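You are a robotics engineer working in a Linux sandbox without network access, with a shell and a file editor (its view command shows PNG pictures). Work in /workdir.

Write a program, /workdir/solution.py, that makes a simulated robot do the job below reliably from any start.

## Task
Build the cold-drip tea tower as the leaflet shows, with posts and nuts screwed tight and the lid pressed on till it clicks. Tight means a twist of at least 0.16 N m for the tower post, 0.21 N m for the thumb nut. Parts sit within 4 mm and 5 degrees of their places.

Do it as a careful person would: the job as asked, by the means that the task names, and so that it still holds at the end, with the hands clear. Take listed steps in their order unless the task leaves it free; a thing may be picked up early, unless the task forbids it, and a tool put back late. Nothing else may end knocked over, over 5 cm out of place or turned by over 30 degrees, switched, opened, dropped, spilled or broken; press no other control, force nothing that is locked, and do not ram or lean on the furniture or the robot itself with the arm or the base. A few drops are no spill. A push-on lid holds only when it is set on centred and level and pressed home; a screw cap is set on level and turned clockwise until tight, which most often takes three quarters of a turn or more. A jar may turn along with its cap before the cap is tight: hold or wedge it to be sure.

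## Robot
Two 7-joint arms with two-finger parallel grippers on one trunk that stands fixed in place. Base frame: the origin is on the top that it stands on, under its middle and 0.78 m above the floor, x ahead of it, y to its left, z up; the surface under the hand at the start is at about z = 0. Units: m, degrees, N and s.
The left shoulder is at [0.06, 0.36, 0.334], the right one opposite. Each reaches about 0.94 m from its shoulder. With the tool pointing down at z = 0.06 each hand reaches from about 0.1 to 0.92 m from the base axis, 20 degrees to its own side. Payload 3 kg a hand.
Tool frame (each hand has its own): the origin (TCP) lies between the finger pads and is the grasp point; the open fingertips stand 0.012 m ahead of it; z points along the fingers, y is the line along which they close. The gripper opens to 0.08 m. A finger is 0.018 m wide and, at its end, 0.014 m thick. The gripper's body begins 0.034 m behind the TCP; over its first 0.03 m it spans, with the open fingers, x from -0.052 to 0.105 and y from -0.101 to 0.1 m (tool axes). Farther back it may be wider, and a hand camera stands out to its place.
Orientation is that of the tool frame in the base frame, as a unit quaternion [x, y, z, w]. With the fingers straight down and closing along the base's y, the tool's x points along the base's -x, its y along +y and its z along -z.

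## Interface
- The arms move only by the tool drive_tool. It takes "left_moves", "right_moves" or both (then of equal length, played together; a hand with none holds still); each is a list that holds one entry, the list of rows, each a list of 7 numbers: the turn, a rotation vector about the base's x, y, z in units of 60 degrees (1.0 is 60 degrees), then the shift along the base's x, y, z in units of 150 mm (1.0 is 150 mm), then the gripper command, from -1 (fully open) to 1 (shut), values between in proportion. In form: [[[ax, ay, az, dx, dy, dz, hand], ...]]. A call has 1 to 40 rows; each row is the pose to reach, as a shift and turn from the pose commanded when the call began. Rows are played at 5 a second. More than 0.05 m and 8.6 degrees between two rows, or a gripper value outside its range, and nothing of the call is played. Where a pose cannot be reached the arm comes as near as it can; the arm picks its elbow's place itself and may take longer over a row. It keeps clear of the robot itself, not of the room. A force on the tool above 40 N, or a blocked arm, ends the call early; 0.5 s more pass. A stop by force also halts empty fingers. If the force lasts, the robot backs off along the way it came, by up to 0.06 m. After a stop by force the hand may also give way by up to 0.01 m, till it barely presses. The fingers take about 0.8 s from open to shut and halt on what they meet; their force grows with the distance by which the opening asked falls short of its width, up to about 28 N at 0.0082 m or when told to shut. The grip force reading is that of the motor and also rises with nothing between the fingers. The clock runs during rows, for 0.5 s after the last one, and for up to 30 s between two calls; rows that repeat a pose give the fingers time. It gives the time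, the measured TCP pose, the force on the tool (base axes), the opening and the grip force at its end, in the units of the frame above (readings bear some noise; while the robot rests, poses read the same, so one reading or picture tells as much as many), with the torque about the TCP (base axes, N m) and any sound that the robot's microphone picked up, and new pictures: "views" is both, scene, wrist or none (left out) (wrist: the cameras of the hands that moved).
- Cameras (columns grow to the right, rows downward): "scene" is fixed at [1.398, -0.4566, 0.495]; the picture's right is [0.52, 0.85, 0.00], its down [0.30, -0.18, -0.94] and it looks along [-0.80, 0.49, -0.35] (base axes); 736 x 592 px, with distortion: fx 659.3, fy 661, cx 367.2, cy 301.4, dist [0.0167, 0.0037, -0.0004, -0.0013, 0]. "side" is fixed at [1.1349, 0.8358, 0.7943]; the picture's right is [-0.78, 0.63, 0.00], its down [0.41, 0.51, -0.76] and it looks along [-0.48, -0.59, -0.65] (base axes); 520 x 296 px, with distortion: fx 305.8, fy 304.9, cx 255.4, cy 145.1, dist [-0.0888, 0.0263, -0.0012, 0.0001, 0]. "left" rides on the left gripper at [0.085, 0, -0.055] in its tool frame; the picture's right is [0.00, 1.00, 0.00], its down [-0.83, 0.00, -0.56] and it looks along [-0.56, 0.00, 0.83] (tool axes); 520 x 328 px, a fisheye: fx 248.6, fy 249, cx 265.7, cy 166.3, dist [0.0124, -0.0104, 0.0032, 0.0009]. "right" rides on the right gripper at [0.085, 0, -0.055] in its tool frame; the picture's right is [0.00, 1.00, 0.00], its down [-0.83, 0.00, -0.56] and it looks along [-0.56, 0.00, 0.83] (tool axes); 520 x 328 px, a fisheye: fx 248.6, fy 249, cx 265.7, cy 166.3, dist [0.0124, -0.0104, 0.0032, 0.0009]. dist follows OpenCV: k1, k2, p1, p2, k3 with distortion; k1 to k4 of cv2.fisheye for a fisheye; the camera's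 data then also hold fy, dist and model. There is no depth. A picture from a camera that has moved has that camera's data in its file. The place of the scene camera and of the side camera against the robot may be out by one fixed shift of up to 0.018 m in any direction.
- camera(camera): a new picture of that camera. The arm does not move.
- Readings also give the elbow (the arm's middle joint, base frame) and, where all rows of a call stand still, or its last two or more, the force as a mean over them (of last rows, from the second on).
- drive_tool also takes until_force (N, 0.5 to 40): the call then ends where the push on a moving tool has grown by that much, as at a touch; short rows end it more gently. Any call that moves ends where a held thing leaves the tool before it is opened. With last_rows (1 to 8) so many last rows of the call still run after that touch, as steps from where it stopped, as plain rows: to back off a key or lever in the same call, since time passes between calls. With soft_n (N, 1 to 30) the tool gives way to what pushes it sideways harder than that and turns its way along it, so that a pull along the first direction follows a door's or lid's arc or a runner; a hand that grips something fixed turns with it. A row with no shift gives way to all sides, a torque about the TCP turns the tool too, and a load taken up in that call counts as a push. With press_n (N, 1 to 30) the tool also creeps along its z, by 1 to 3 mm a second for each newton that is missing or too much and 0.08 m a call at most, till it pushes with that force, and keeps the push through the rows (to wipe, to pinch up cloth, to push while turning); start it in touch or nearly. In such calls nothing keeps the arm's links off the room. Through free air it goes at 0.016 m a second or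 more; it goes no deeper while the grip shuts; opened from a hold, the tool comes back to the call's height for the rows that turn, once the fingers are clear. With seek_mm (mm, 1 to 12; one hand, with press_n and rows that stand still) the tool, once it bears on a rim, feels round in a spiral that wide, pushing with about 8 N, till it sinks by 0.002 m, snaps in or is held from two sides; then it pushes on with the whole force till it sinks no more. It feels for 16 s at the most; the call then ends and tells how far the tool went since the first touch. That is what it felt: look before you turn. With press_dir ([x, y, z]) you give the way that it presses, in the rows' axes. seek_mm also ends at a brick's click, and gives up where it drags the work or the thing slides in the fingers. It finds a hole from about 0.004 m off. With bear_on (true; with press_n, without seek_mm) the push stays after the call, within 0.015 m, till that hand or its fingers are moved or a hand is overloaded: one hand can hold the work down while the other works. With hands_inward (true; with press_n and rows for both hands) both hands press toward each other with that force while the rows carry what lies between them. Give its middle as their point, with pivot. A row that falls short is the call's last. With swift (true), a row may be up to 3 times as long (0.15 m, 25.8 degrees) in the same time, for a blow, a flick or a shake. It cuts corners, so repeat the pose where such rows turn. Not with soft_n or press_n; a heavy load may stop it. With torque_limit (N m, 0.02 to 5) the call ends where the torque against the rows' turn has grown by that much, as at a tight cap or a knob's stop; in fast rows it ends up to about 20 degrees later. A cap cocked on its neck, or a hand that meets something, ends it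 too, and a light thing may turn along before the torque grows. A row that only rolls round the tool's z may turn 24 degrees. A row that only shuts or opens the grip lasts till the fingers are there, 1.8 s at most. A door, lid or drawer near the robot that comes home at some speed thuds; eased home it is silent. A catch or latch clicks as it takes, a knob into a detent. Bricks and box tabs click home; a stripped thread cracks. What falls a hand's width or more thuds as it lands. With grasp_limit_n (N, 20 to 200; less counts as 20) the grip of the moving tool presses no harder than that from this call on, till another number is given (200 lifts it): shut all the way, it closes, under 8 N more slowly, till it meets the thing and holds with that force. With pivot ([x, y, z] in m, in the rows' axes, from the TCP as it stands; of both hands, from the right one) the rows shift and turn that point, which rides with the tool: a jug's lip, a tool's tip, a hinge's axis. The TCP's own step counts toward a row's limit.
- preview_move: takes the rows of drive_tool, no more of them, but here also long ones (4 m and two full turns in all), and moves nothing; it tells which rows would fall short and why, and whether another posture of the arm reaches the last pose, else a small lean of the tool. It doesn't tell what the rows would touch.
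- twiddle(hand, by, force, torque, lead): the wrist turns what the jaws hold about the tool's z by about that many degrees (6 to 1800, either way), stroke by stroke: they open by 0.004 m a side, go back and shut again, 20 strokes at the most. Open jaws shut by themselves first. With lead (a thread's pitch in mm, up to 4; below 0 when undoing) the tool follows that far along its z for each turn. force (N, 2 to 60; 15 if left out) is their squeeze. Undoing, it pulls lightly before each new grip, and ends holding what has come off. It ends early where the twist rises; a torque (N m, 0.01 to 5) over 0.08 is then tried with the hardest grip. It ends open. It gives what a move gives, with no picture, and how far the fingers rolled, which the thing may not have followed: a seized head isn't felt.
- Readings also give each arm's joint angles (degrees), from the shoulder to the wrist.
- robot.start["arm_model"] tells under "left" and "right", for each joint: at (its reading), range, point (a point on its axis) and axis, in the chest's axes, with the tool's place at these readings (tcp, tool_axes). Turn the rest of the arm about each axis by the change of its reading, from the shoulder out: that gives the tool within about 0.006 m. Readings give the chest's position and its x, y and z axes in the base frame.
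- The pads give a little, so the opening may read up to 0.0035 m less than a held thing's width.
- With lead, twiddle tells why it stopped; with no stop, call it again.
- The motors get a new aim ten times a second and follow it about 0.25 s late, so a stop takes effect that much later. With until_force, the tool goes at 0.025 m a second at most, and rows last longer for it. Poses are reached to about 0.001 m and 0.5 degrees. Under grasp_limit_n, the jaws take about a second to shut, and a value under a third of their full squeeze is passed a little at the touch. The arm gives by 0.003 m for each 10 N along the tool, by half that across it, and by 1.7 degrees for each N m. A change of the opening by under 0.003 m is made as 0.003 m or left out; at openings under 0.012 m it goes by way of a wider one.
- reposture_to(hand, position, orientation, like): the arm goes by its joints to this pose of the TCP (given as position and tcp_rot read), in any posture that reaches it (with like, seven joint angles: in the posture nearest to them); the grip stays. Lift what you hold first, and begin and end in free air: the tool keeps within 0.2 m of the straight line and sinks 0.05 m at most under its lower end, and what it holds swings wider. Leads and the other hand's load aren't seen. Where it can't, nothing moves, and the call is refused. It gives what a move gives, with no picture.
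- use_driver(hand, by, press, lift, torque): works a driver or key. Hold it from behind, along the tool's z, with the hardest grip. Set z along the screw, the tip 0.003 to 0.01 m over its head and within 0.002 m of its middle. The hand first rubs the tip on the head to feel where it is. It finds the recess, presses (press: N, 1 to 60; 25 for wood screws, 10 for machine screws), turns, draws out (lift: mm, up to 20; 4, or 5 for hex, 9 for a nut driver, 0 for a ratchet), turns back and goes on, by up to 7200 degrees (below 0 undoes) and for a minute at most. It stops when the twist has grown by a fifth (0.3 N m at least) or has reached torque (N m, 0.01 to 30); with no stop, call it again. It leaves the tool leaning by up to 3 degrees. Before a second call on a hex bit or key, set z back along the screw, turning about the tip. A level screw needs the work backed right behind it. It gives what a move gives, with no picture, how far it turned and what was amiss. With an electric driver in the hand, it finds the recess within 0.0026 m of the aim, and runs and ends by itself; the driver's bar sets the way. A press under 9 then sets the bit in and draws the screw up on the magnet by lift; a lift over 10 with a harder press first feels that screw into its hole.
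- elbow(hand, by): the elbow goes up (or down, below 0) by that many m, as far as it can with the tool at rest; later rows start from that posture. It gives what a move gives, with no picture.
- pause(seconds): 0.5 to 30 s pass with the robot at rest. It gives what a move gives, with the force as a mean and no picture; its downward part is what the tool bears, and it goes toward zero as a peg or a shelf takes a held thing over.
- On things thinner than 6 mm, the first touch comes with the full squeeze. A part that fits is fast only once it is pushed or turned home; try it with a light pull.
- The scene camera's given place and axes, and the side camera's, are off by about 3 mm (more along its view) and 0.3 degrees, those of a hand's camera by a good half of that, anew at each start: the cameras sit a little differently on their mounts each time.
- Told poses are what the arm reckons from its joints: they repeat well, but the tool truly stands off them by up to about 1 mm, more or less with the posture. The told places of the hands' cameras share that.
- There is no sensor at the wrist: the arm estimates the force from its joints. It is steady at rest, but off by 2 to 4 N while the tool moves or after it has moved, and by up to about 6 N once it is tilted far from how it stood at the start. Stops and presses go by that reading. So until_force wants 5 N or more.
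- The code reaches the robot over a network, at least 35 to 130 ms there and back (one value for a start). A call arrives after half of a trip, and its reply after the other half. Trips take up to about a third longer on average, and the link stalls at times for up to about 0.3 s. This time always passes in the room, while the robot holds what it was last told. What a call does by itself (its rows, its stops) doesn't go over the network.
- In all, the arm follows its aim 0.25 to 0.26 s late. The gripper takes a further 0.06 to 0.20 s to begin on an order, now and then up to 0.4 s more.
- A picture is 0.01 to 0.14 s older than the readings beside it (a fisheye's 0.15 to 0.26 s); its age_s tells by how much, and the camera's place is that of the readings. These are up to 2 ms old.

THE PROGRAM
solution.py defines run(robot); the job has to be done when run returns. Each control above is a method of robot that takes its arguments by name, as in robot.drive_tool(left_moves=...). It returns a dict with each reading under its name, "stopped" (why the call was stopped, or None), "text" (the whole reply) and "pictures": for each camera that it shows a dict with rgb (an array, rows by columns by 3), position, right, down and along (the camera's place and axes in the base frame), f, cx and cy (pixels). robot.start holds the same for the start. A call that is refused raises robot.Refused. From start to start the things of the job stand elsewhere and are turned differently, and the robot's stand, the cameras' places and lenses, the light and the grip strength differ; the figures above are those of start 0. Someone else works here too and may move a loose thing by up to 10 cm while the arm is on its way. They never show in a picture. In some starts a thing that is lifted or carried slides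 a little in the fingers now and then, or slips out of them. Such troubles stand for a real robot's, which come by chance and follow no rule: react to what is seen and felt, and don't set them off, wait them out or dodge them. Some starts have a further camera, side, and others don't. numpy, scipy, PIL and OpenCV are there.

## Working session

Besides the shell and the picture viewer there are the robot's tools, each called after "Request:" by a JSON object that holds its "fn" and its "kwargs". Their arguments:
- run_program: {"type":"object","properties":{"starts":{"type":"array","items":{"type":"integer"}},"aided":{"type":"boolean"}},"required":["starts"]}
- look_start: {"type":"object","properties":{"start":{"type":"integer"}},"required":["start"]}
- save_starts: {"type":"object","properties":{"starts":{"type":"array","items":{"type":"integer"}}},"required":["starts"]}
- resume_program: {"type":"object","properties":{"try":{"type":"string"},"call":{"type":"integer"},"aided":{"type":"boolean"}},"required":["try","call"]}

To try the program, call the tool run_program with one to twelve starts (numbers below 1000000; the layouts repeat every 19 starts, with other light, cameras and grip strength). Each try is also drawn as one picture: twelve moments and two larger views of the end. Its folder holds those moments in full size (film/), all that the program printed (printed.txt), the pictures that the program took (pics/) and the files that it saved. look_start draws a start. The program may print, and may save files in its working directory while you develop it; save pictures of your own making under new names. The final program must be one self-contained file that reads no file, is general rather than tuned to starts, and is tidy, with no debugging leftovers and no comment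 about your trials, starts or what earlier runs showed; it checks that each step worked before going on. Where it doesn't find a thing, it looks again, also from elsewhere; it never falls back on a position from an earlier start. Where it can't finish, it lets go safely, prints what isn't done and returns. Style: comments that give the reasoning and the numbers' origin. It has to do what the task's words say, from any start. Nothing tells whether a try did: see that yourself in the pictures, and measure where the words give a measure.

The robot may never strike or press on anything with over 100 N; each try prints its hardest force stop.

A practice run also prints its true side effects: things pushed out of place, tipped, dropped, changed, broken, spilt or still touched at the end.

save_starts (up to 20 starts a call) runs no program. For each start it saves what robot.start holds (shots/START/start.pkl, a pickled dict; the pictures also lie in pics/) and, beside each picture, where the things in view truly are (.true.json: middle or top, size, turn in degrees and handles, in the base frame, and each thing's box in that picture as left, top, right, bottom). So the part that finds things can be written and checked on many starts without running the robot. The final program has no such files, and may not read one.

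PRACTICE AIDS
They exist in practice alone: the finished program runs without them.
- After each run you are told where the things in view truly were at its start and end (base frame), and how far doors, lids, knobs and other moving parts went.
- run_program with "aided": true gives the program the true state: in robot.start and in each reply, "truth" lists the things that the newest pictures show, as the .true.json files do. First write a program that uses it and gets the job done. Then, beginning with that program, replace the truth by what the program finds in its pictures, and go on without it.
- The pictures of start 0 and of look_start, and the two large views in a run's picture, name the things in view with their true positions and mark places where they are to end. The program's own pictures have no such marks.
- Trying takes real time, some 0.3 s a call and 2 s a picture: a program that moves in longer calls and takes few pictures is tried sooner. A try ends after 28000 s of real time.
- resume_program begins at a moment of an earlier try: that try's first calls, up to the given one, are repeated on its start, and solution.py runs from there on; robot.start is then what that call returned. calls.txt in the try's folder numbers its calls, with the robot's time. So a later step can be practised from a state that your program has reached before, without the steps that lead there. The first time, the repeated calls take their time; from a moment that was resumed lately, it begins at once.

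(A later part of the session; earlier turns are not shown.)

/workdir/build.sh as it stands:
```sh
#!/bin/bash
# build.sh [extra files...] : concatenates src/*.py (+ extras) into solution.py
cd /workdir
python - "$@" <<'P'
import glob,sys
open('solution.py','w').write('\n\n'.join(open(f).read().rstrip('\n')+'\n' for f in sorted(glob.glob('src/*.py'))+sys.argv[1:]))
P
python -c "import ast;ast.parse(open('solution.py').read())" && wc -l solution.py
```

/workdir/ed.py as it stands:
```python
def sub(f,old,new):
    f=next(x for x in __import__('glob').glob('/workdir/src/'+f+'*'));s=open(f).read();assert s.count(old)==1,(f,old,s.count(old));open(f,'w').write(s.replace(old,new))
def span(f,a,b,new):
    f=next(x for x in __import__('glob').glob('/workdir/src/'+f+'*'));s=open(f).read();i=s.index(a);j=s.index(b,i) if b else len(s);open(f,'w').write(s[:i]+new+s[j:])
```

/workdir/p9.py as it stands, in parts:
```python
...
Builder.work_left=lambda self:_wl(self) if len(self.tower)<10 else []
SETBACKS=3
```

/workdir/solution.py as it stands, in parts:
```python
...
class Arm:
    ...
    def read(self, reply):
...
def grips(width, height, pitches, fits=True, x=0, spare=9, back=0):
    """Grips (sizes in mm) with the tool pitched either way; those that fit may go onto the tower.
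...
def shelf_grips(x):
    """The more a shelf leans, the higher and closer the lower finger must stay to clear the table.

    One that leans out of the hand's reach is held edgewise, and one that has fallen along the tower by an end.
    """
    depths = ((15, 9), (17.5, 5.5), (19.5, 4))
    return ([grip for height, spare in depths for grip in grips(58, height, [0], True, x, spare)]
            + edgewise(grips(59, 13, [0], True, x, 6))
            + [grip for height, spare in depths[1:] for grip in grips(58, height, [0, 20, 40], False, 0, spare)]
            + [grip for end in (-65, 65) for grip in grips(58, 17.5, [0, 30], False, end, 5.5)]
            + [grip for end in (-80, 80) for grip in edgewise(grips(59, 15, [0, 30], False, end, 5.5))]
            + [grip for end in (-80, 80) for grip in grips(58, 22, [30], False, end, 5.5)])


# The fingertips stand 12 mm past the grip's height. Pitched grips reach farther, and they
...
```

```bash
cd /workdir && cp -r src src_036 && python - <<'E'
from ed import *
sub('h_','''            + [grip for end in (-80, 80) for grip in grips(58, 22, [30], False, end, 5.5)])
''','''            + [grip for end in (-80, 80) for grip in grips(58, 22, [30], False, end, 5.5)]
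            + [grip for end in (-90, 90) for grip in grips(58, 21, [45, 55], False, end, 5.5)])
''')
import pickle,re
M,tw,L=pickle.load(open('/workdir/s142.pkl','rb'))
s=open('/workdir/p9.py').read()
s=f'''
_M={ {k:v.tolist() for k,v in M.items()} }
_T={[(n,p.tolist()) for n,p in tw]}
_L={[(n,p.tolist()) for n,p in L]}
'''+s[s.index('_init='):]
open('/workdir/p9.py','w').write(s.replace('SETBACKS=3','SETBACKS=2'))
E
./build.sh p9.py; sed -n 530,562p runs/036_start142/calls.txt | sed 's/ s reposture_to/R/; s/ s drive_tool/d/' | tr '\n' '|'
```

```text
2134 solution.py
530 1072.3d|531 1074.3R|532 1075.0d|533 1076.9R|534 1077.7d|535 1107.3R|536 1108.0d|537 1109.8d|538 1113.4R|539 1114.1d|540 1116.6R|541 1117.4d|542 1118.5d|543 1121.8R|544 1124.9R|545 1125.7d|546 1157.2d|547 1158.4d|548 1160.7R|549 1162.8R|550 1165.6R|551 1166.4d|552 1168.2R|553 1168.9d|554 1171.0R|555 1171.8d|556 1174.2R|557 1175.0d|558 1178.1R|559 1178.9d|560 1180.8R|561 1181.6d|562 1184.0R|
```

Request:
{"fn": "resume_program", "kwargs": {"try": "036_start142", "call": 534}}

```text
start 142: the program ran to its end; ended at 1301 s after 89 calls; force stops 0; side effects: none; picture: runs/037_start142/film.png
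truly, at the start (base frame, m): tower base middle [0.531, 0.103, 0.017], turned 160.0 degrees; pale shelf middle [0.625, 0.397, 0.018], turned 73.0 degrees; dark shelf middle [0.509, 0.513, 0.013], turned 66.0 degrees; tea carafe middle [0.537, -0.065, 0.031], turned 86.0 degrees; steel funnel middle [0.611, -0.229, 0.014], turned 54.0 degrees; leaf chamber middle [0.447, -0.162, 0.048], turned 91.0 degrees; filter stone middle [0.635, -0.365, 0.019], turned 97.0 degrees; drip spreader middle [0.68, -0.09, 0.009], turned -40.0 degrees; water tank middle [0.445, -0.072, 0.06], turned 91.0 degrees; tower post middle [0.45, -0.287, 0.115], turned 91.0 degrees; thumb nut middle [0.541, 0.235, 0.008], turned 101.0 degrees; tower post middle [0.449, -0.232, 0.115], turned 91.0 degrees; thumb nut middle [0.695, 0.187, 0.008], turned 1.0 degrees; tank lid middle [0.716, -0.202, 0.016], turned 58.0 degrees; teapot lid middle [0.247, 0.181, 0.116], turned 150.0 degrees; dark teapot middle [0.25, 0.18, 0.053], turned 150.0 degrees
truly, at the end (base frame, m): tower base middle [0.53, 0.101, 0.017], turned 159.0 degrees; pale shelf middle [0.53, 0.101, 0.121], turned -21.0 degrees; dark shelf middle [0.53, 0.102, 0.221], turned -21.0 degrees; tea carafe middle [0.531, 0.101, 0.046], turned 91.0 degrees; steel funnel middle [0.53, 0.101, 0.075], turned 13.0 degrees; leaf chamber middle [0.53, 0.102, 0.141], turned 156.0 degrees; filter stone middle [0.53, 0.102, 0.15], turned 175.0 degrees; drip spreader middle [0.53, 0.103, 0.179], turned 2.0 degrees; water tank middle [0.445, -0.072, 0.06], turned 91.0 degrees; tower post middle [0.605, 0.073, 0.131], turned -135.0 degrees; thumb nut middle [0.543, 0.236, 0.008], turned 90.0 degrees; tower post middle [0.455, 0.13, 0.131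], turned -144.0 degrees; thumb nut middle [0.695, 0.187, 0.008], turned 1.0 degrees; tank lid middle [0.716, -0.202, 0.016], turned 58.0 degrees; tasting bowl middle [0.29, 0.54, 0.015], turned 90.0 degrees
hold left [0.483 0.223 0.097] part [0.563 0.182 0.083] tilt 5 0.71
hold left [0.465 0.572 0.095] part [0.554 0.572 0.073] tilt 4 0.77
hold left [0.465 0.572 0.036] part [0.555 0.573 0.021] tilt 1 0.84
hold left [0.466 0.571 0.02 ] part [0.556 0.571 0.006] tilt 0 0.85
hold left [0.556 0.572 0.074] part [0.556 0.572 0.066] tilt 0 0.66
hold left [0.529 0.101 0.287] part [0.529 0.101 0.279] tilt 0 0.67
hold left [0.528 0.1   0.268] part [0.528 0.1   0.259] tilt 0 0.67
hold left [0.529 0.102 0.23 ] part [0.529 0.102 0.221] tilt 0 0.67
The tea tower is built.
```

```bash
cd /workdir && ./build.sh && awk 'length>120' solution.py | wc -l && grep -c "pickle\|open(\|truth" solution.py; diff solution_036.py solution.py; cp solution.py solution_038.py
```

```text
2112 solution.py
0
0
1478c1478,1479
<             + [grip for end in (-80, 80) for grip in grips(58, 22, [30], False, end, 5.5)])
---
>             + [grip for end in (-80, 80) for grip in grips(58, 22, [30], False, end, 5.5)]
>             + [grip for end in (-90, 90) for grip in grips(58, 21, [45, 55], False, end, 5.5)])
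```

Request:
{"fn": "run_program", "kwargs": {"starts": [147,148,149,150,151,152,153,154,155,156]}}

```text
start 147: the program ran to its end; ended at 836 s after 357 calls; force stops 0; side effects: none; picture: runs/038_start147/film.png
truly, at the start (base frame, m): tower base middle [0.72, 0.195, 0.017], turned 90.0 degrees; pale shelf middle [0.71, 0.467, 0.018], turned -80.0 degrees; dark shelf middle [0.582, 0.532, 0.015], turned 95.0 degrees; tea carafe middle [0.543, 0.163, 0.031], turned 17.0 degrees; steel funnel middle [0.658, -0.235, 0.014], turned 59.0 degrees; leaf chamber middle [0.604, -0.022, 0.036], turned -7.0 degrees; filter stone middle [0.68, -0.123, 0.019], turned -128.0 degrees; drip spreader middle [0.801, -0.106, 0.009], turned -134.0 degrees; water tank middle [0.534, 0.054, 0.06], turned 90.0 degrees; tower post middle [0.533, -0.161, 0.115], turned 90.0 degrees; thumb nut middle [0.556, 0.331, 0.008], turned -59.0 degrees; tower post middle [0.533, -0.106, 0.115], turned 90.0 degrees; thumb nut middle [0.716, -0.003, 0.008], turned -73.0 degrees; tank lid middle [0.773, -0.226, 0.016], turned 86.0 degrees; teapot lid middle [0.347, 0.282, 0.116], turned 150.0 degrees; dark teapot middle [0.35, 0.28, 0.053], turned 150.0 degrees
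truly, at the end (base frame, m): tower base middle [0.72, 0.195, 0.017], turned 90.0 degrees; pale shelf middle [0.71, 0.467, 0.018], turned -80.0 degrees; dark shelf middle [0.582, 0.532, 0.015], turned 95.0 degrees; tea carafe middle [0.543, 0.163, 0.031], turned 17.0 degrees; steel funnel middle [0.584, 0.254, 0.014], turned -65.0 degrees; leaf chamber middle [0.604, -0.022, 0.036], turned -7.0 degrees; filter stone middle [0.68, -0.123, 0.019], turned -128.0 degrees; drip spreader middle [0.801, -0.106, 0.009], turned -134.0 degrees; water tank middle [0.534, 0.054, 0.06], turned 90.0 degrees; tower post middle [0.533, -0.161, 0.115], turned 90.0 degrees; thumb nut middle [0.556, 0.331, 0.008], turned -59.0 degrees; tower post middle [0.533, -0.106, 0.115], turned 90.0 degrees; thumb nut middle [0.716, -0.003, 0.008], turned -73.0 degrees; tank lid middle [0.769, -0.225, 0.016], turned 82.0 degrees; tasting bowl middle [0.39, 0.64, 0.015], turned 90.0 degrees; tasting bowl middle [0.25, 0.55, 0.015], turned 90.0 degrees
Setback: the tank lid is not seen in the fingers.
While putting a part aside, the tank lid is not seen in the fingers.
Setback: the tank lid is not seen in the fingers.
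While putting a part aside, the tank lid is not seen in the fingers.
Setback: the tank lid is not seen in the fingers.
While putting a part aside, the tank lid is not seen in the fingers.
Setback: the tank lid is not seen in the fingers.
While putting a part aside, the tank lid is not seen in the fingers.
Setback: the tank lid is not seen in the fingers.
While putting a part aside, the tank lid is not seen in the fingers.
Setback: the tank lid is not seen in the fingers.
While putting a part aside, the tank lid is not seen in the fingers.
Not done: fit the tower post, fit the tower post, fit the tea carafe, fit the steel funnel, fit the pale shelf, fit the leaf chamber, fit the filter stone, fit the drip spreader, fit the dark shelf, fit the thumb nut, fit the thumb nut, fit the water tank, fit the tank lid.

start 148: the program ran to its end; ended at 1553 s after 783 calls; force stops 0; side effects: none; picture: runs/038_start148/film.png
truly, at the start (base frame, m): tower base middle [0.533, 0.096, 0.017], turned 100.0 degrees; pale shelf middle [0.69, 0.439, 0.014], turned -77.0 degrees; dark shelf middle [0.561, 0.45, 0.017], turned 107.0 degrees; tea carafe middle [0.618, -0.115, 0.031], turned 87.0 degrees; steel funnel middle [0.634, -0.207, 0.014], turned -101.0 degrees; leaf chamber middle [0.495, -0.179, 0.048], turned 88.0 degrees; filter stone middle [0.496, -0.422, 0.019], turned 176.0 degrees; drip spreader middle [0.636, -0.34, 0.009], turned 133.0 degrees; water tank middle [0.499, -0.089, 0.06], turned 88.0 degrees; tower post middle [0.49, -0.304, 0.115], turned 88.0 degrees; thumb nut middle [0.734, 0.266, 0.008], turned 135.0 degrees; tower post middle [0.492, -0.249, 0.115], turned 88.0 degrees; thumb nut middle [0.606, 0.273, 0.008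], turned 85.0 degrees; tank lid middle [0.769, -0.173, 0.016], turned 82.0 degrees; teapot lid middle [0.297, 0.181, 0.116], turned 150.0 degrees; parts block middle [0.494, -0.194, 0.017], turned 88.0 degrees
truly, at the end (base frame, m): tower base middle [0.534, 0.096, 0.017], turned 98.0 degrees; pale shelf middle [0.534, 0.096, 0.121], turned -83.0 degrees; dark shelf middle [0.534, 0.095, 0.221], turned 97.0 degrees; tea carafe middle [0.534, 0.095, 0.046], turned 46.0 degrees; steel funnel middle [0.535, 0.097, 0.075], turned 169.0 degrees; leaf chamber middle [0.534, 0.096, 0.141], turned -178.0 degrees; filter stone middle [0.534, 0.095, 0.15], turned 142.0 degrees; drip spreader middle [0.534, 0.096, 0.179], turned 99.0 degrees; water tank middle [0.534, 0.095, 0.253], turned -161.0 degrees; tower post middle [0.523, 0.175, 0.131], turned 54.0 degrees; thumb nut middle [0.523, 0.175, 0.235], turned -134.0 degrees; tower post middle [0.544, 0.016, 0.131], turned -21.0 degrees; thumb nut middle [0.544, 0.017, 0.235], turned 149.0 degrees; tank lid middle [0.534, 0.095, 0.315], turned 175.0 degrees; tasting bowl middle [0.34, 0.54, 0.015], turned 90.0 degrees
Setback: the drip spreader is not where it was.
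Setback: the left hand met something beside the thumb nut.
The tea tower is built.

start 149: the program ran to its end; ended at 1502 s after 759 calls; force stops 0; side effects: none; picture: runs/038_start149/film.png
truly, at the start (base frame, m): tower base middle [0.665, 0.016, 0.017], turned 93.0 degrees; pale shelf middle [0.791, 0.222, 0.015], turned 89.0 degrees; dark shelf middle [0.596, 0.385, 0.012], turned -92.0 degrees; tea carafe middle [0.71, -0.15, 0.031], turned 93.0 degrees; steel funnel middle [0.714, -0.279, 0.014], turned 99.0 degrees; leaf chamber middle [0.792, -0.024, 0.036], turned 90.0 degrees; filter stone middle [0.704, -0.355, 0.019], turned 78.0 degrees; drip spreader middle [0.833, -0.257, 0.009], turned -60.0 degrees; water tank middle [0.475, -0.061, 0.052], turned -168.0 degrees; tower post middle [0.59, -0.385, 0.115], turned 83.0 degrees; thumb nut middle [0.646, 0.182, 0.008], turned -102.0 degrees; tower post middle [0.597, -0.33, 0.115], turned 83.0 degrees; thumb nut middle [0.85, 0.169, 0.008], turned -96.0 degrees; tank lid middle [0.817, -0.161, 0.016], turned 2.0 degrees; leaflet middle [0.43, -0.36, 0.133], turned 90.0 degrees; teapot lid middle [0.397, 0.131, 0.116], turned 150.0 degrees
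truly, at the end (base frame, m): tower base middle [0.673, 0.009, 0.017], turned 87.0 degrees; pale shelf middle [0.673, 0.009, 0.121], turned 86.0 degrees; dark shelf middle [0.673, 0.009, 0.221], turned 87.0 degrees; tea carafe middle [0.673, 0.009, 0.046], turned 89.0 degrees; steel funnel middle [0.673, 0.01, 0.075], turned 72.0 degrees; leaf chamber middle [0.673, 0.01, 0.141], turned -44.0 degrees; filter stone middle [0.674, 0.012, 0.15], turned 2.0 degrees; drip spreader middle [0.674, 0.011, 0.179], turned -132.0 degrees; water tank middle [0.674, 0.009, 0.253], turned -51.0 degrees; tower post middle [0.678, 0.089, 0.131], turned 24.0 degrees; thumb nut middle [0.668, -0.071, 0.235], turned -167.0 degrees; tower post middle [0.668, -0.071, 0.131], turned -58.0 degrees; thumb nut middle [0.678, 0.089, 0.235], turned 102.0 degrees; tank lid middle [0.673, 0.009, 0.315], turned -1.0 degrees; tasting bowl middle [0.44, 0.49, 0.015], turned 90.0 degrees; leaflet middle [0.43, -0.36, 0.133], turned 90.0 degrees
The tea tower is built.

start 150: the program ran to its end; ended at 1459 s after 766 calls; force stops 0; side effects: none; picture: runs/038_start150/film.png
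truly, at the start (base frame, m): tower base middle [0.62, 0.09, 0.017], turned 90.0 degrees; pale shelf middle [0.693, 0.419, 0.018], turned 98.0 degrees; dark shelf middle [0.589, 0.326, 0.017], turned 92.0 degrees; tea carafe middle [0.744, 0.174, 0.031], turned 153.0 degrees; steel funnel middle [0.622, -0.387, 0.014], turned -167.0 degrees; leaf chamber middle [0.54, -0.35, 0.036], turned -89.0 degrees; filter stone middle [0.75, 0.027, 0.019], turned 58.0 degrees; drip spreader middle [0.642, -0.177, 0.009], turned -160.0 degrees; water tank middle [0.682, -0.082, 0.029], turned -91.0 degrees; tower post middle [0.539, -0.291, 0.115], turned 89.0 degrees; thumb nut middle [0.513, 0.015, 0.008], turned -169.0 degrees; tower post middle [0.54, -0.236, 0.115], turned 89.0 degrees; thumb nut middle [0.522, 0.275, 0.008], turned -24.0 degrees; tank lid middle [0.778, -0.215, 0.016], turned -31.0 degrees; parts block middle [0.541, -0.181, 0.017], turned 89.0 degrees; leaflet middle [0.342, -0.335, 0.133], turned 89.0 degrees
truly, at the end (base frame, m): tower base middle [0.619, 0.088, 0.017], turned 89.0 degrees; pale shelf middle [0.619, 0.088, 0.121], turned 90.0 degrees; dark shelf middle [0.619, 0.088, 0.221], turned 90.0 degrees; tea carafe middle [0.619, 0.088, 0.046], turned 19.0 degrees; steel funnel middle [0.619, 0.088, 0.075], turned -75.0 degrees; leaf chamber middle [0.619, 0.088, 0.141], turned -124.0 degrees; filter stone middle [0.619, 0.087, 0.15], turned 7.0 degrees; drip spreader middle [0.619, 0.089, 0.179], turned -135.0 degrees; water tank middle [0.619, 0.088, 0.253], turned -92.0 degrees; tower post middle [0.62, 0.168, 0.131], turned 17.0 degrees; thumb nut middle [0.618, 0.008, 0.235], turned -51.0 degrees; tower post middle [0.618, 0.008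, 0.131], turned 129.0 degrees; thumb nut middle [0.62, 0.168, 0.235], turned -28.0 degrees; tank lid middle [0.619, 0.088, 0.315], turned -144.0 degrees; tasting bowl middle [0.39, 0.54, 0.015], turned 90.0 degrees; leaflet middle [0.342, -0.335, 0.133], turned 89.0 degrees
The tea tower is built.

start 151: the program ran to its end; ended at 1508 s after 768 calls; force stops 0; side effects: none; picture: runs/038_start151/film.png
truly, at the start (base frame, m): tower base middle [0.565, 0.045, 0.017], turned 92.0 degrees; pale shelf middle [0.677, 0.287, 0.016], turned 62.0 degrees; dark shelf middle [0.516, 0.304, 0.015], turned -68.0 degrees; tea carafe middle [0.627, -0.117, 0.031], turned -81.0 degrees; steel funnel middle [0.635, -0.29, 0.014], turned -81.0 degrees; leaf chamber middle [0.438, -0.061, 0.036], turned -178.0 degrees; filter stone middle [0.641, -0.438, 0.019], turned 19.0 degrees; drip spreader middle [0.745, -0.341, 0.009], turned 73.0 degrees; water tank middle [0.639, -0.221, 0.03], turned -99.0 degrees; tower post middle [0.493, -0.367, 0.115], turned 83.0 degrees; thumb nut middle [0.745, 0.105, 0.008], turned 147.0 degrees; tower post middle [0.499, -0.312, 0.115], turned 83.0 degrees; thumb nut middle [0.746, 0.038, 0.008], turned -136.0 degrees; tank lid middle [0.738, -0.156, 0.016], turned 71.0 degrees; leaflet middle [0.28, -0.363, 0.133], turned 85.0 degrees; parts block middle [0.506, -0.257, 0.017], turned 83.0 degrees
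truly, at the end (base frame, m): tower base middle [0.568, 0.043, 0.017], turned 89.0 degrees; pale shelf middle [0.568, 0.043, 0.121], turned 89.0 degrees; dark shelf middle [0.568, 0.043, 0.221], turned -91.0 degrees; tea carafe middle [0.568, 0.043, 0.046], turned 1.0 degrees; steel funnel middle [0.567, 0.043, 0.075], turned -51.0 degrees; leaf chamber middle [0.569, 0.044, 0.141], turned 65.0 degrees; filter stone middle [0.568, 0.043, 0.15], turned -73.0 degrees; drip spreader middle [0.569, 0.044, 0.179], turned 54.0 degrees; water tank middle [0.568, 0.043, 0.253], turned 63.0 degrees; tower post middle [0.569, 0.123, 0.131], turned 61.0 degrees; thumb nut middle [0.569, 0.123, 0.235], turned -27.0 degrees; tower post middle [0.567, -0.037, 0.131], turned 119.0 degrees; thumb nut middle [0.567, -0.036, 0.235], turned 46.0 degrees; tank lid middle [0.568, 0.043, 0.313], turned -158.0 degrees; tasting bowl middle [0.34, 0.49, 0.015], turned 90.0 degrees; leaflet middle [0.28, -0.363, 0.133], turned 85.0 degrees
The tea tower is built.

start 152: the program ran to its end; ended at 1774 s after 838 calls; force stops 0; side effects: none; picture: runs/038_start152/film.png
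truly, at the start (base frame, m): tower base middle [0.569, 0.23, 0.017], turned 91.0 degrees; pale shelf middle [0.666, 0.594, 0.014], turned -83.0 degrees; dark shelf middle [0.545, 0.492, 0.018], turned 102.0 degrees; tea carafe middle [0.692, 0.027, 0.031], turned -177.0 degrees; steel funnel middle [0.667, -0.208, 0.014], turned -31.0 degrees; leaf chamber middle [0.588, 0.089, 0.027], turned -62.0 degrees; filter stone middle [0.513, -0.256, 0.019], turned -36.0 degrees; drip spreader middle [0.729, 0.145, 0.009], turned -107.0 degrees; water tank middle [0.43, 0.118, 0.052], turned 12.0 degrees; tower post middle [0.52, -0.16, 0.115], turned 90.0 degrees; thumb nut middle [0.714, 0.356, 0.008], turned 61.0 degrees; tower post middle [0.52, -0.105, 0.115], turned 90.0 degrees; thumb nut middle [0.683, 0.232, 0.008], turned -174.0 degrees; tank lid middle [0.713, -0.1, 0.016], turned 147.0 degrees; leaflet middle [0.344, -0.212, 0.133], turned 96.0 degrees; parts block middle [0.52, -0.05, 0.017], turned 90.0 degrees
truly, at the end (base frame, m): tower base middle [0.581, 0.216, 0.017], turned 79.0 degrees; pale shelf middle [0.581, 0.216, 0.121], turned -101.0 degrees; dark shelf middle [0.581, 0.216, 0.221], turned 79.0 degrees; tea carafe middle [0.581, 0.217, 0.046], turned -106.0 degrees; steel funnel middle [0.581, 0.217, 0.075], turned -104.0 degrees; leaf chamber middle [0.58, 0.216, 0.141], turned 174.0 degrees; filter stone middle [0.58, 0.216, 0.15], turned -165.0 degrees; drip spreader middle [0.58, 0.217, 0.179], turned -93.0 degrees; water tank middle [0.58, 0.216, 0.253], turned -153.0 degrees; tower post middle [0.596, 0.295, 0.131], turned -69.0 degrees; thumb nut middle [0.596, 0.295, 0.235], turned 15.0 degrees; tower post middle [0.566, 0.138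, 0.131], turned 148.0 degrees; thumb nut middle [0.566, 0.138, 0.235], turned 164.0 degrees; tank lid middle [0.58, 0.216, 0.313], turned -92.0 degrees; tasting bowl middle [0.34, 0.69, 0.015], turned 90.0 degrees; tasting bowl middle [0.38, 0.54, 0.015], turned 90.0 degrees
Setback: the filter stone is not where it was.
The tea tower is built.

start 153: the program ran to its end; ended at 1566 s after 775 calls; force stops 0; side effects: none; picture: runs/038_start153/film.png
truly, at the start (base frame, m): tower base middle [0.507, 0.082, 0.017], turned 91.0 degrees; pale shelf middle [0.625, 0.354, 0.018], turned -91.0 degrees; dark shelf middle [0.473, 0.312, 0.014], turned 60.0 degrees; tea carafe middle [0.654, -0.069, 0.031], turned -161.0 degrees; steel funnel middle [0.565, -0.21, 0.014], turned 129.0 degrees; leaf chamber middle [0.47, -0.185, 0.048], turned 90.0 degrees; filter stone middle [0.606, -0.368, 0.019], turned -63.0 degrees; drip spreader middle [0.481, -0.445, 0.009], turned -84.0 degrees; water tank middle [0.574, -0.073, 0.029], turned 95.0 degrees; tower post middle [0.47, -0.31, 0.115], turned 90.0 degrees; thumb nut middle [0.625, 0.036, 0.008], turned 25.0 degrees; tower post middle [0.47, -0.255, 0.115], turned 90.0 degrees; thumb nut middle [0.711, -0.005, 0.008], turned -70.0 degrees; tank lid middle [0.68, -0.189, 0.016], turned 46.0 degrees; linen napkin middle [0.594, -0.552, 0.016], its own corners [[0.579, -0.573, 0.001], [0.607, -0.482, 0.001], [0.553, -0.459, 0.024], [0.545, -0.682, 0.002]], 30% lying open; parts block middle [0.47, -0.2, 0.017], turned 90.0 degrees
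truly, at the end (base frame, m): tower base middle [0.505, 0.082, 0.017], turned 92.0 degrees; pale shelf middle [0.505, 0.082, 0.121], turned -87.0 degrees; dark shelf middle [0.505, 0.082, 0.221], turned 93.0 degrees; tea carafe middle [0.506, 0.082, 0.046], turned -18.0 degrees; steel funnel middle [0.506, 0.082, 0.075], turned 107.0 degrees; leaf chamber middle [0.505, 0.082, 0.141], turned 10.0 degrees; filter stone middle [0.506, 0.081, 0.15], turned -4.0 degrees; drip spreader middle [0.506, 0.081, 0.179], turned -93.0 degrees; water tank middle [0.504, 0.082, 0.253], turned -143.0 degrees; tower post middle [0.502, 0.162, 0.131], turned 130.0 degrees; thumb nut middle [0.508, 0.002, 0.235], turned -16.0 degrees; tower post middle [0.508, 0.002, 0.131], turned 118.0 degrees; thumb nut middle [0.502, 0.162, 0.235], turned -138.0 degrees; tank lid middle [0.504, 0.082, 0.313], turned -81.0 degrees; tasting bowl middle [0.29, 0.54, 0.015], turned 90.0 degrees; leaflet middle [0.263, -0.356, 0.133], turned 101.0 degrees
Setback: the leaf chamber has slipped out of the right hand.
The tea tower is built.

start 154: the program ran to its end; ended at 1481 s after 736 calls; force stops 0; side effects: none; picture: runs/038_start154/film.png
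truly, at the start (base frame, m): tower base middle [0.651, 0.199, 0.017], turned 80.0 degrees; pale shelf middle [0.709, 0.554, 0.016], turned -78.0 degrees; dark shelf middle [0.575, 0.515, 0.018], turned 87.0 degrees; tea carafe middle [0.518, 0.112, 0.031], turned -98.0 degrees; steel funnel middle [0.698, -0.09, 0.014], turned 108.0 degrees; leaf chamber middle [0.692, -0.254, 0.036], turned 70.0 degrees; filter stone middle [0.676, -0.17, 0.019], turned 78.0 degrees; drip spreader middle [0.788, -0.185, 0.009], turned 1.0 degrees; water tank middle [0.565, 0.012, 0.06], turned 93.0 degrees; tower post middle [0.578, -0.202, 0.115], turned 93.0 degrees; thumb nut middle [0.704, 0.364, 0.008], turned -37.0 degrees; tower post middle [0.575, -0.147, 0.115], turned 93.0 degrees; thumb nut middle [0.765, 0.222, 0.008], turned 102.0 degrees; tank lid middle [0.678, -0.005, 0.016], turned -175.0 degrees; parts block middle [0.571, -0.092, 0.017], turned 93.0 degrees; teapot lid middle [0.347, 0.281, 0.116], turned 150.0 degrees
truly, at the end (base frame, m): tower base middle [0.65, 0.199, 0.017], turned 80.0 degrees; pale shelf middle [0.649, 0.2, 0.121], turned 80.0 degrees; dark shelf middle [0.649, 0.2, 0.221], turned -100.0 degrees; tea carafe middle [0.65, 0.199, 0.046], turned -141.0 degrees; steel funnel middle [0.65, 0.199, 0.075], turned -176.0 degrees; leaf chamber middle [0.649, 0.201, 0.141], turned 36.0 degrees; filter stone middle [0.649, 0.201, 0.15], turned 87.0 degrees; drip spreader middle [0.65, 0.202, 0.179], turned 45.0 degrees; water tank middle [0.65, 0.2, 0.253], turned -150.0 degrees; tower post middle [0.635, 0.12, 0.131], turned 158.0 degrees; thumb nut middle [0.635, 0.12, 0.235], turned 7.0 degrees; tower post middle [0.664, 0.278, 0.131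], turned -115.0 degrees; thumb nut middle [0.664, 0.278, 0.235], turned 23.0 degrees; tank lid middle [0.65, 0.2, 0.313], turned 95.0 degrees; tasting bowl middle [0.39, 0.64, 0.015], turned 90.0 degrees; tasting bowl middle [0.25, 0.55, 0.015], turned 90.0 degrees
The tea tower is built.

start 155: the program ran to its end; ended at 1824 s after 921 calls; force stops 0; side effects: none; picture: runs/038_start155/film.png
truly, at the start (base frame, m): tower base middle [0.663, 0.073, 0.017], turned 91.0 degrees; pale shelf middle [0.768, 0.495, 0.006], turned 68.0 degrees; dark shelf middle [0.607, 0.411, 0.018], turned 97.0 degrees; tea carafe middle [0.73, -0.079, 0.031], turned 89.0 degrees; steel funnel middle [0.797, 0.05, 0.014], turned -143.0 degrees; leaf chamber middle [0.742, -0.355, 0.036], turned -3.0 degrees; filter stone middle [0.77, -0.172, 0.019], turned 108.0 degrees; drip spreader middle [0.83, -0.29, 0.009], turned -121.0 degrees; water tank middle [0.524, -0.071, 0.052], turned -12.0 degrees; tower post middle [0.621, -0.348, 0.115], turned 85.0 degrees; thumb nut middle [0.724, 0.218, 0.008], turned -117.0 degrees; tower post middle [0.626, -0.294, 0.115], turned 85.0 degrees; thumb nut middle [0.647, 0.242, 0.008], turned 170.0 degrees; tank lid middle [0.819, -0.086, 0.016], turned -127.0 degrees; teapot lid middle [0.397, 0.182, 0.116], turned 150.0 degrees; dark teapot middle [0.4, 0.18, 0.053], turned 150.0 degrees
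truly, at the end (base frame, m): tower base middle [0.664, 0.068, 0.017], turned 88.0 degrees; pale shelf middle [0.664, 0.068, 0.121], turned 88.0 degrees; dark shelf middle [0.664, 0.068, 0.221], turned 88.0 degrees; tea carafe middle [0.664, 0.068, 0.046], turned 27.0 degrees; steel funnel middle [0.665, 0.068, 0.075], turned -178.0 degrees; leaf chamber middle [0.664, 0.068, 0.141], turned 108.0 degrees; filter stone middle [0.665, 0.069, 0.15], turned 94.0 degrees; drip spreader middle [0.664, 0.069, 0.179], turned -66.0 degrees; water tank middle [0.664, 0.067, 0.253], turned 113.0 degrees; tower post middle [0.661, -0.012, 0.131], turned -130.0 degrees; thumb nut middle [0.661, -0.012, 0.235], turned -86.0 degrees; tower post middle [0.667, 0.148, 0.131], turned -167.0 degrees; thumb nut middle [0.667, 0.148, 0.235], turned -137.0 degrees; tank lid middle [0.664, 0.067, 0.313], turned -72.0 degrees; tasting bowl middle [0.44, 0.54, 0.015], turned 90.0 degrees
Setback: the steel funnel has slipped out of the left hand.
Setback: the left hand met something beside the pale shelf.
The tea tower is built.

start 156: the program ran to its end; ended at 1910 s after 925 calls; force stops 0; side effects: none; picture: runs/038_start156/film.png
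truly, at the start (base frame, m): tower base middle [0.672, 0.114, 0.017], turned 93.0 degrees; pale shelf middle [0.686, 0.283, 0.012], turned -175.0 degrees; dark shelf middle [0.623, 0.441, 0.017], turned -70.0 degrees; tea carafe middle [0.559, 0.015, 0.031], turned -84.0 degrees; steel funnel middle [0.795, -0.374, 0.014], turned 140.0 degrees; leaf chamber middle [0.708, -0.184, 0.027], turned -43.0 degrees; filter stone middle [0.782, 0.02, 0.019], turned 1.0 degrees; drip spreader middle [0.768, -0.083, 0.009], turned 147.0 degrees; water tank middle [0.518, -0.138, 0.036], turned 90.0 degrees; tower post middle [0.62, -0.31, 0.115], turned 90.0 degrees; thumb nut middle [0.849, -0.114, 0.008], turned -166.0 degrees; tower post middle [0.62, -0.255, 0.115], turned 90.0 degrees; thumb nut middle [0.806, 0.144, 0.008], turned -87.0 degrees; tank lid middle [0.78, -0.237, 0.016], turned -139.0 degrees; teapot lid middle [0.397, 0.181, 0.116], turned 150.0 degrees; dark teapot middle [0.4, 0.18, 0.053], turned 150.0 degrees
truly, at the end (base frame, m): tower base middle [0.666, 0.115, 0.017], turned 93.0 degrees; pale shelf middle [0.666, 0.116, 0.121], turned -87.0 degrees; dark shelf middle [0.667, 0.116, 0.221], turned -87.0 degrees; tea carafe middle [0.667, 0.116, 0.046], turned 60.0 degrees; steel funnel middle [0.668, 0.116, 0.075], turned 90.0 degrees; leaf chamber middle [0.666, 0.116, 0.141], turned 74.0 degrees; filter stone middle [0.667, 0.115, 0.15], turned -146.0 degrees; drip spreader middle [0.667, 0.117, 0.179], turned 44.0 degrees; water tank middle [0.667, 0.115, 0.253], turned -135.0 degrees; tower post middle [0.661, 0.195, 0.131], turned -134.0 degrees; thumb nut middle [0.671, 0.036, 0.235], turned -79.0 degrees; tower post middle [0.671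, 0.036, 0.131], turned -178.0 degrees; thumb nut middle [0.661, 0.195, 0.235], turned -176.0 degrees; tank lid middle [0.667, 0.115, 0.313], turned -66.0 degrees; tasting bowl middle [0.44, 0.54, 0.015], turned 90.0 degrees
The tea tower is built.
```

```bash
cd /workdir && ls runs/038_start147/pics | head -80 && tail -60 runs/038_start147/printed.txt && cmp solution.py solution_038.py && echo same
```

```text
000_left.json
000_left.png
000_right.json
000_right.png
000_scene.json
000_scene.png
000_side.json
000_side.png
006_right.json
006_right.png
008_right.json
008_right.png
011_right.json
011_right.png
013_right.json
013_right.png
016_right.json
016_right.png
018_right.json
018_right.png
021_right.json
021_right.png
025_left.json
025_left.png
028_left.json
028_left.png
030_left.json
030_left.png
033_left.json
033_left.png
035_left.json
035_left.png
038_left.json
038_left.png
040_left.json
040_left.png
044_right.json
044_right.png
048_right.json
048_right.png
051_right.json
051_right.png
053_right.json
053_right.png
057_left.json
057_left.png
060_left.json
060_left.png
062_left.json
062_left.png
065_left.json
065_left.png
070_right.json
070_right.png
072_right.json
072_right.png
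078_right.json
078_right.png
081_right.json
081_right.png
083_right.json
083_right.png
086_right.json
086_right.png
093_right.json
093_right.png
095_right.json
095_right.png
100_right.json
100_right.png
103_right.json
103_right.png
105_right.json
105_right.png
108_right.json
108_right.png
109_right.json
109_right.png
117_right.json
117_right.png
Setback: the tank lid is not seen in the fingers.
While putting a part aside, the tank lid is not seen in the fingers.
Setback: the tank lid is not seen in the fingers.
While putting a part aside, the tank lid is not seen in the fingers.
Setback: the tank lid is not seen in the fingers.
While putting a part aside, the tank lid is not seen in the fingers.
Setback: the tank lid is not seen in the fingers.
While putting a part aside, the tank lid is not seen in the fingers.
Setback: the tank lid is not seen in the fingers.
While putting a part aside, the tank lid is not seen in the fingers.
Setback: the tank lid is not seen in the fingers.
While putting a part aside, the tank lid is not seen in the fingers.
Not done: fit the tower post, fit the tower post, fit the tea carafe, fit the steel funnel, fit the pale shelf, fit the leaf chamber, fit the filter stone, fit the drip spreader, fit the dark shelf, fit the thumb nut, fit the thumb nut, fit the water tank, fit the tank lid.
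same
```

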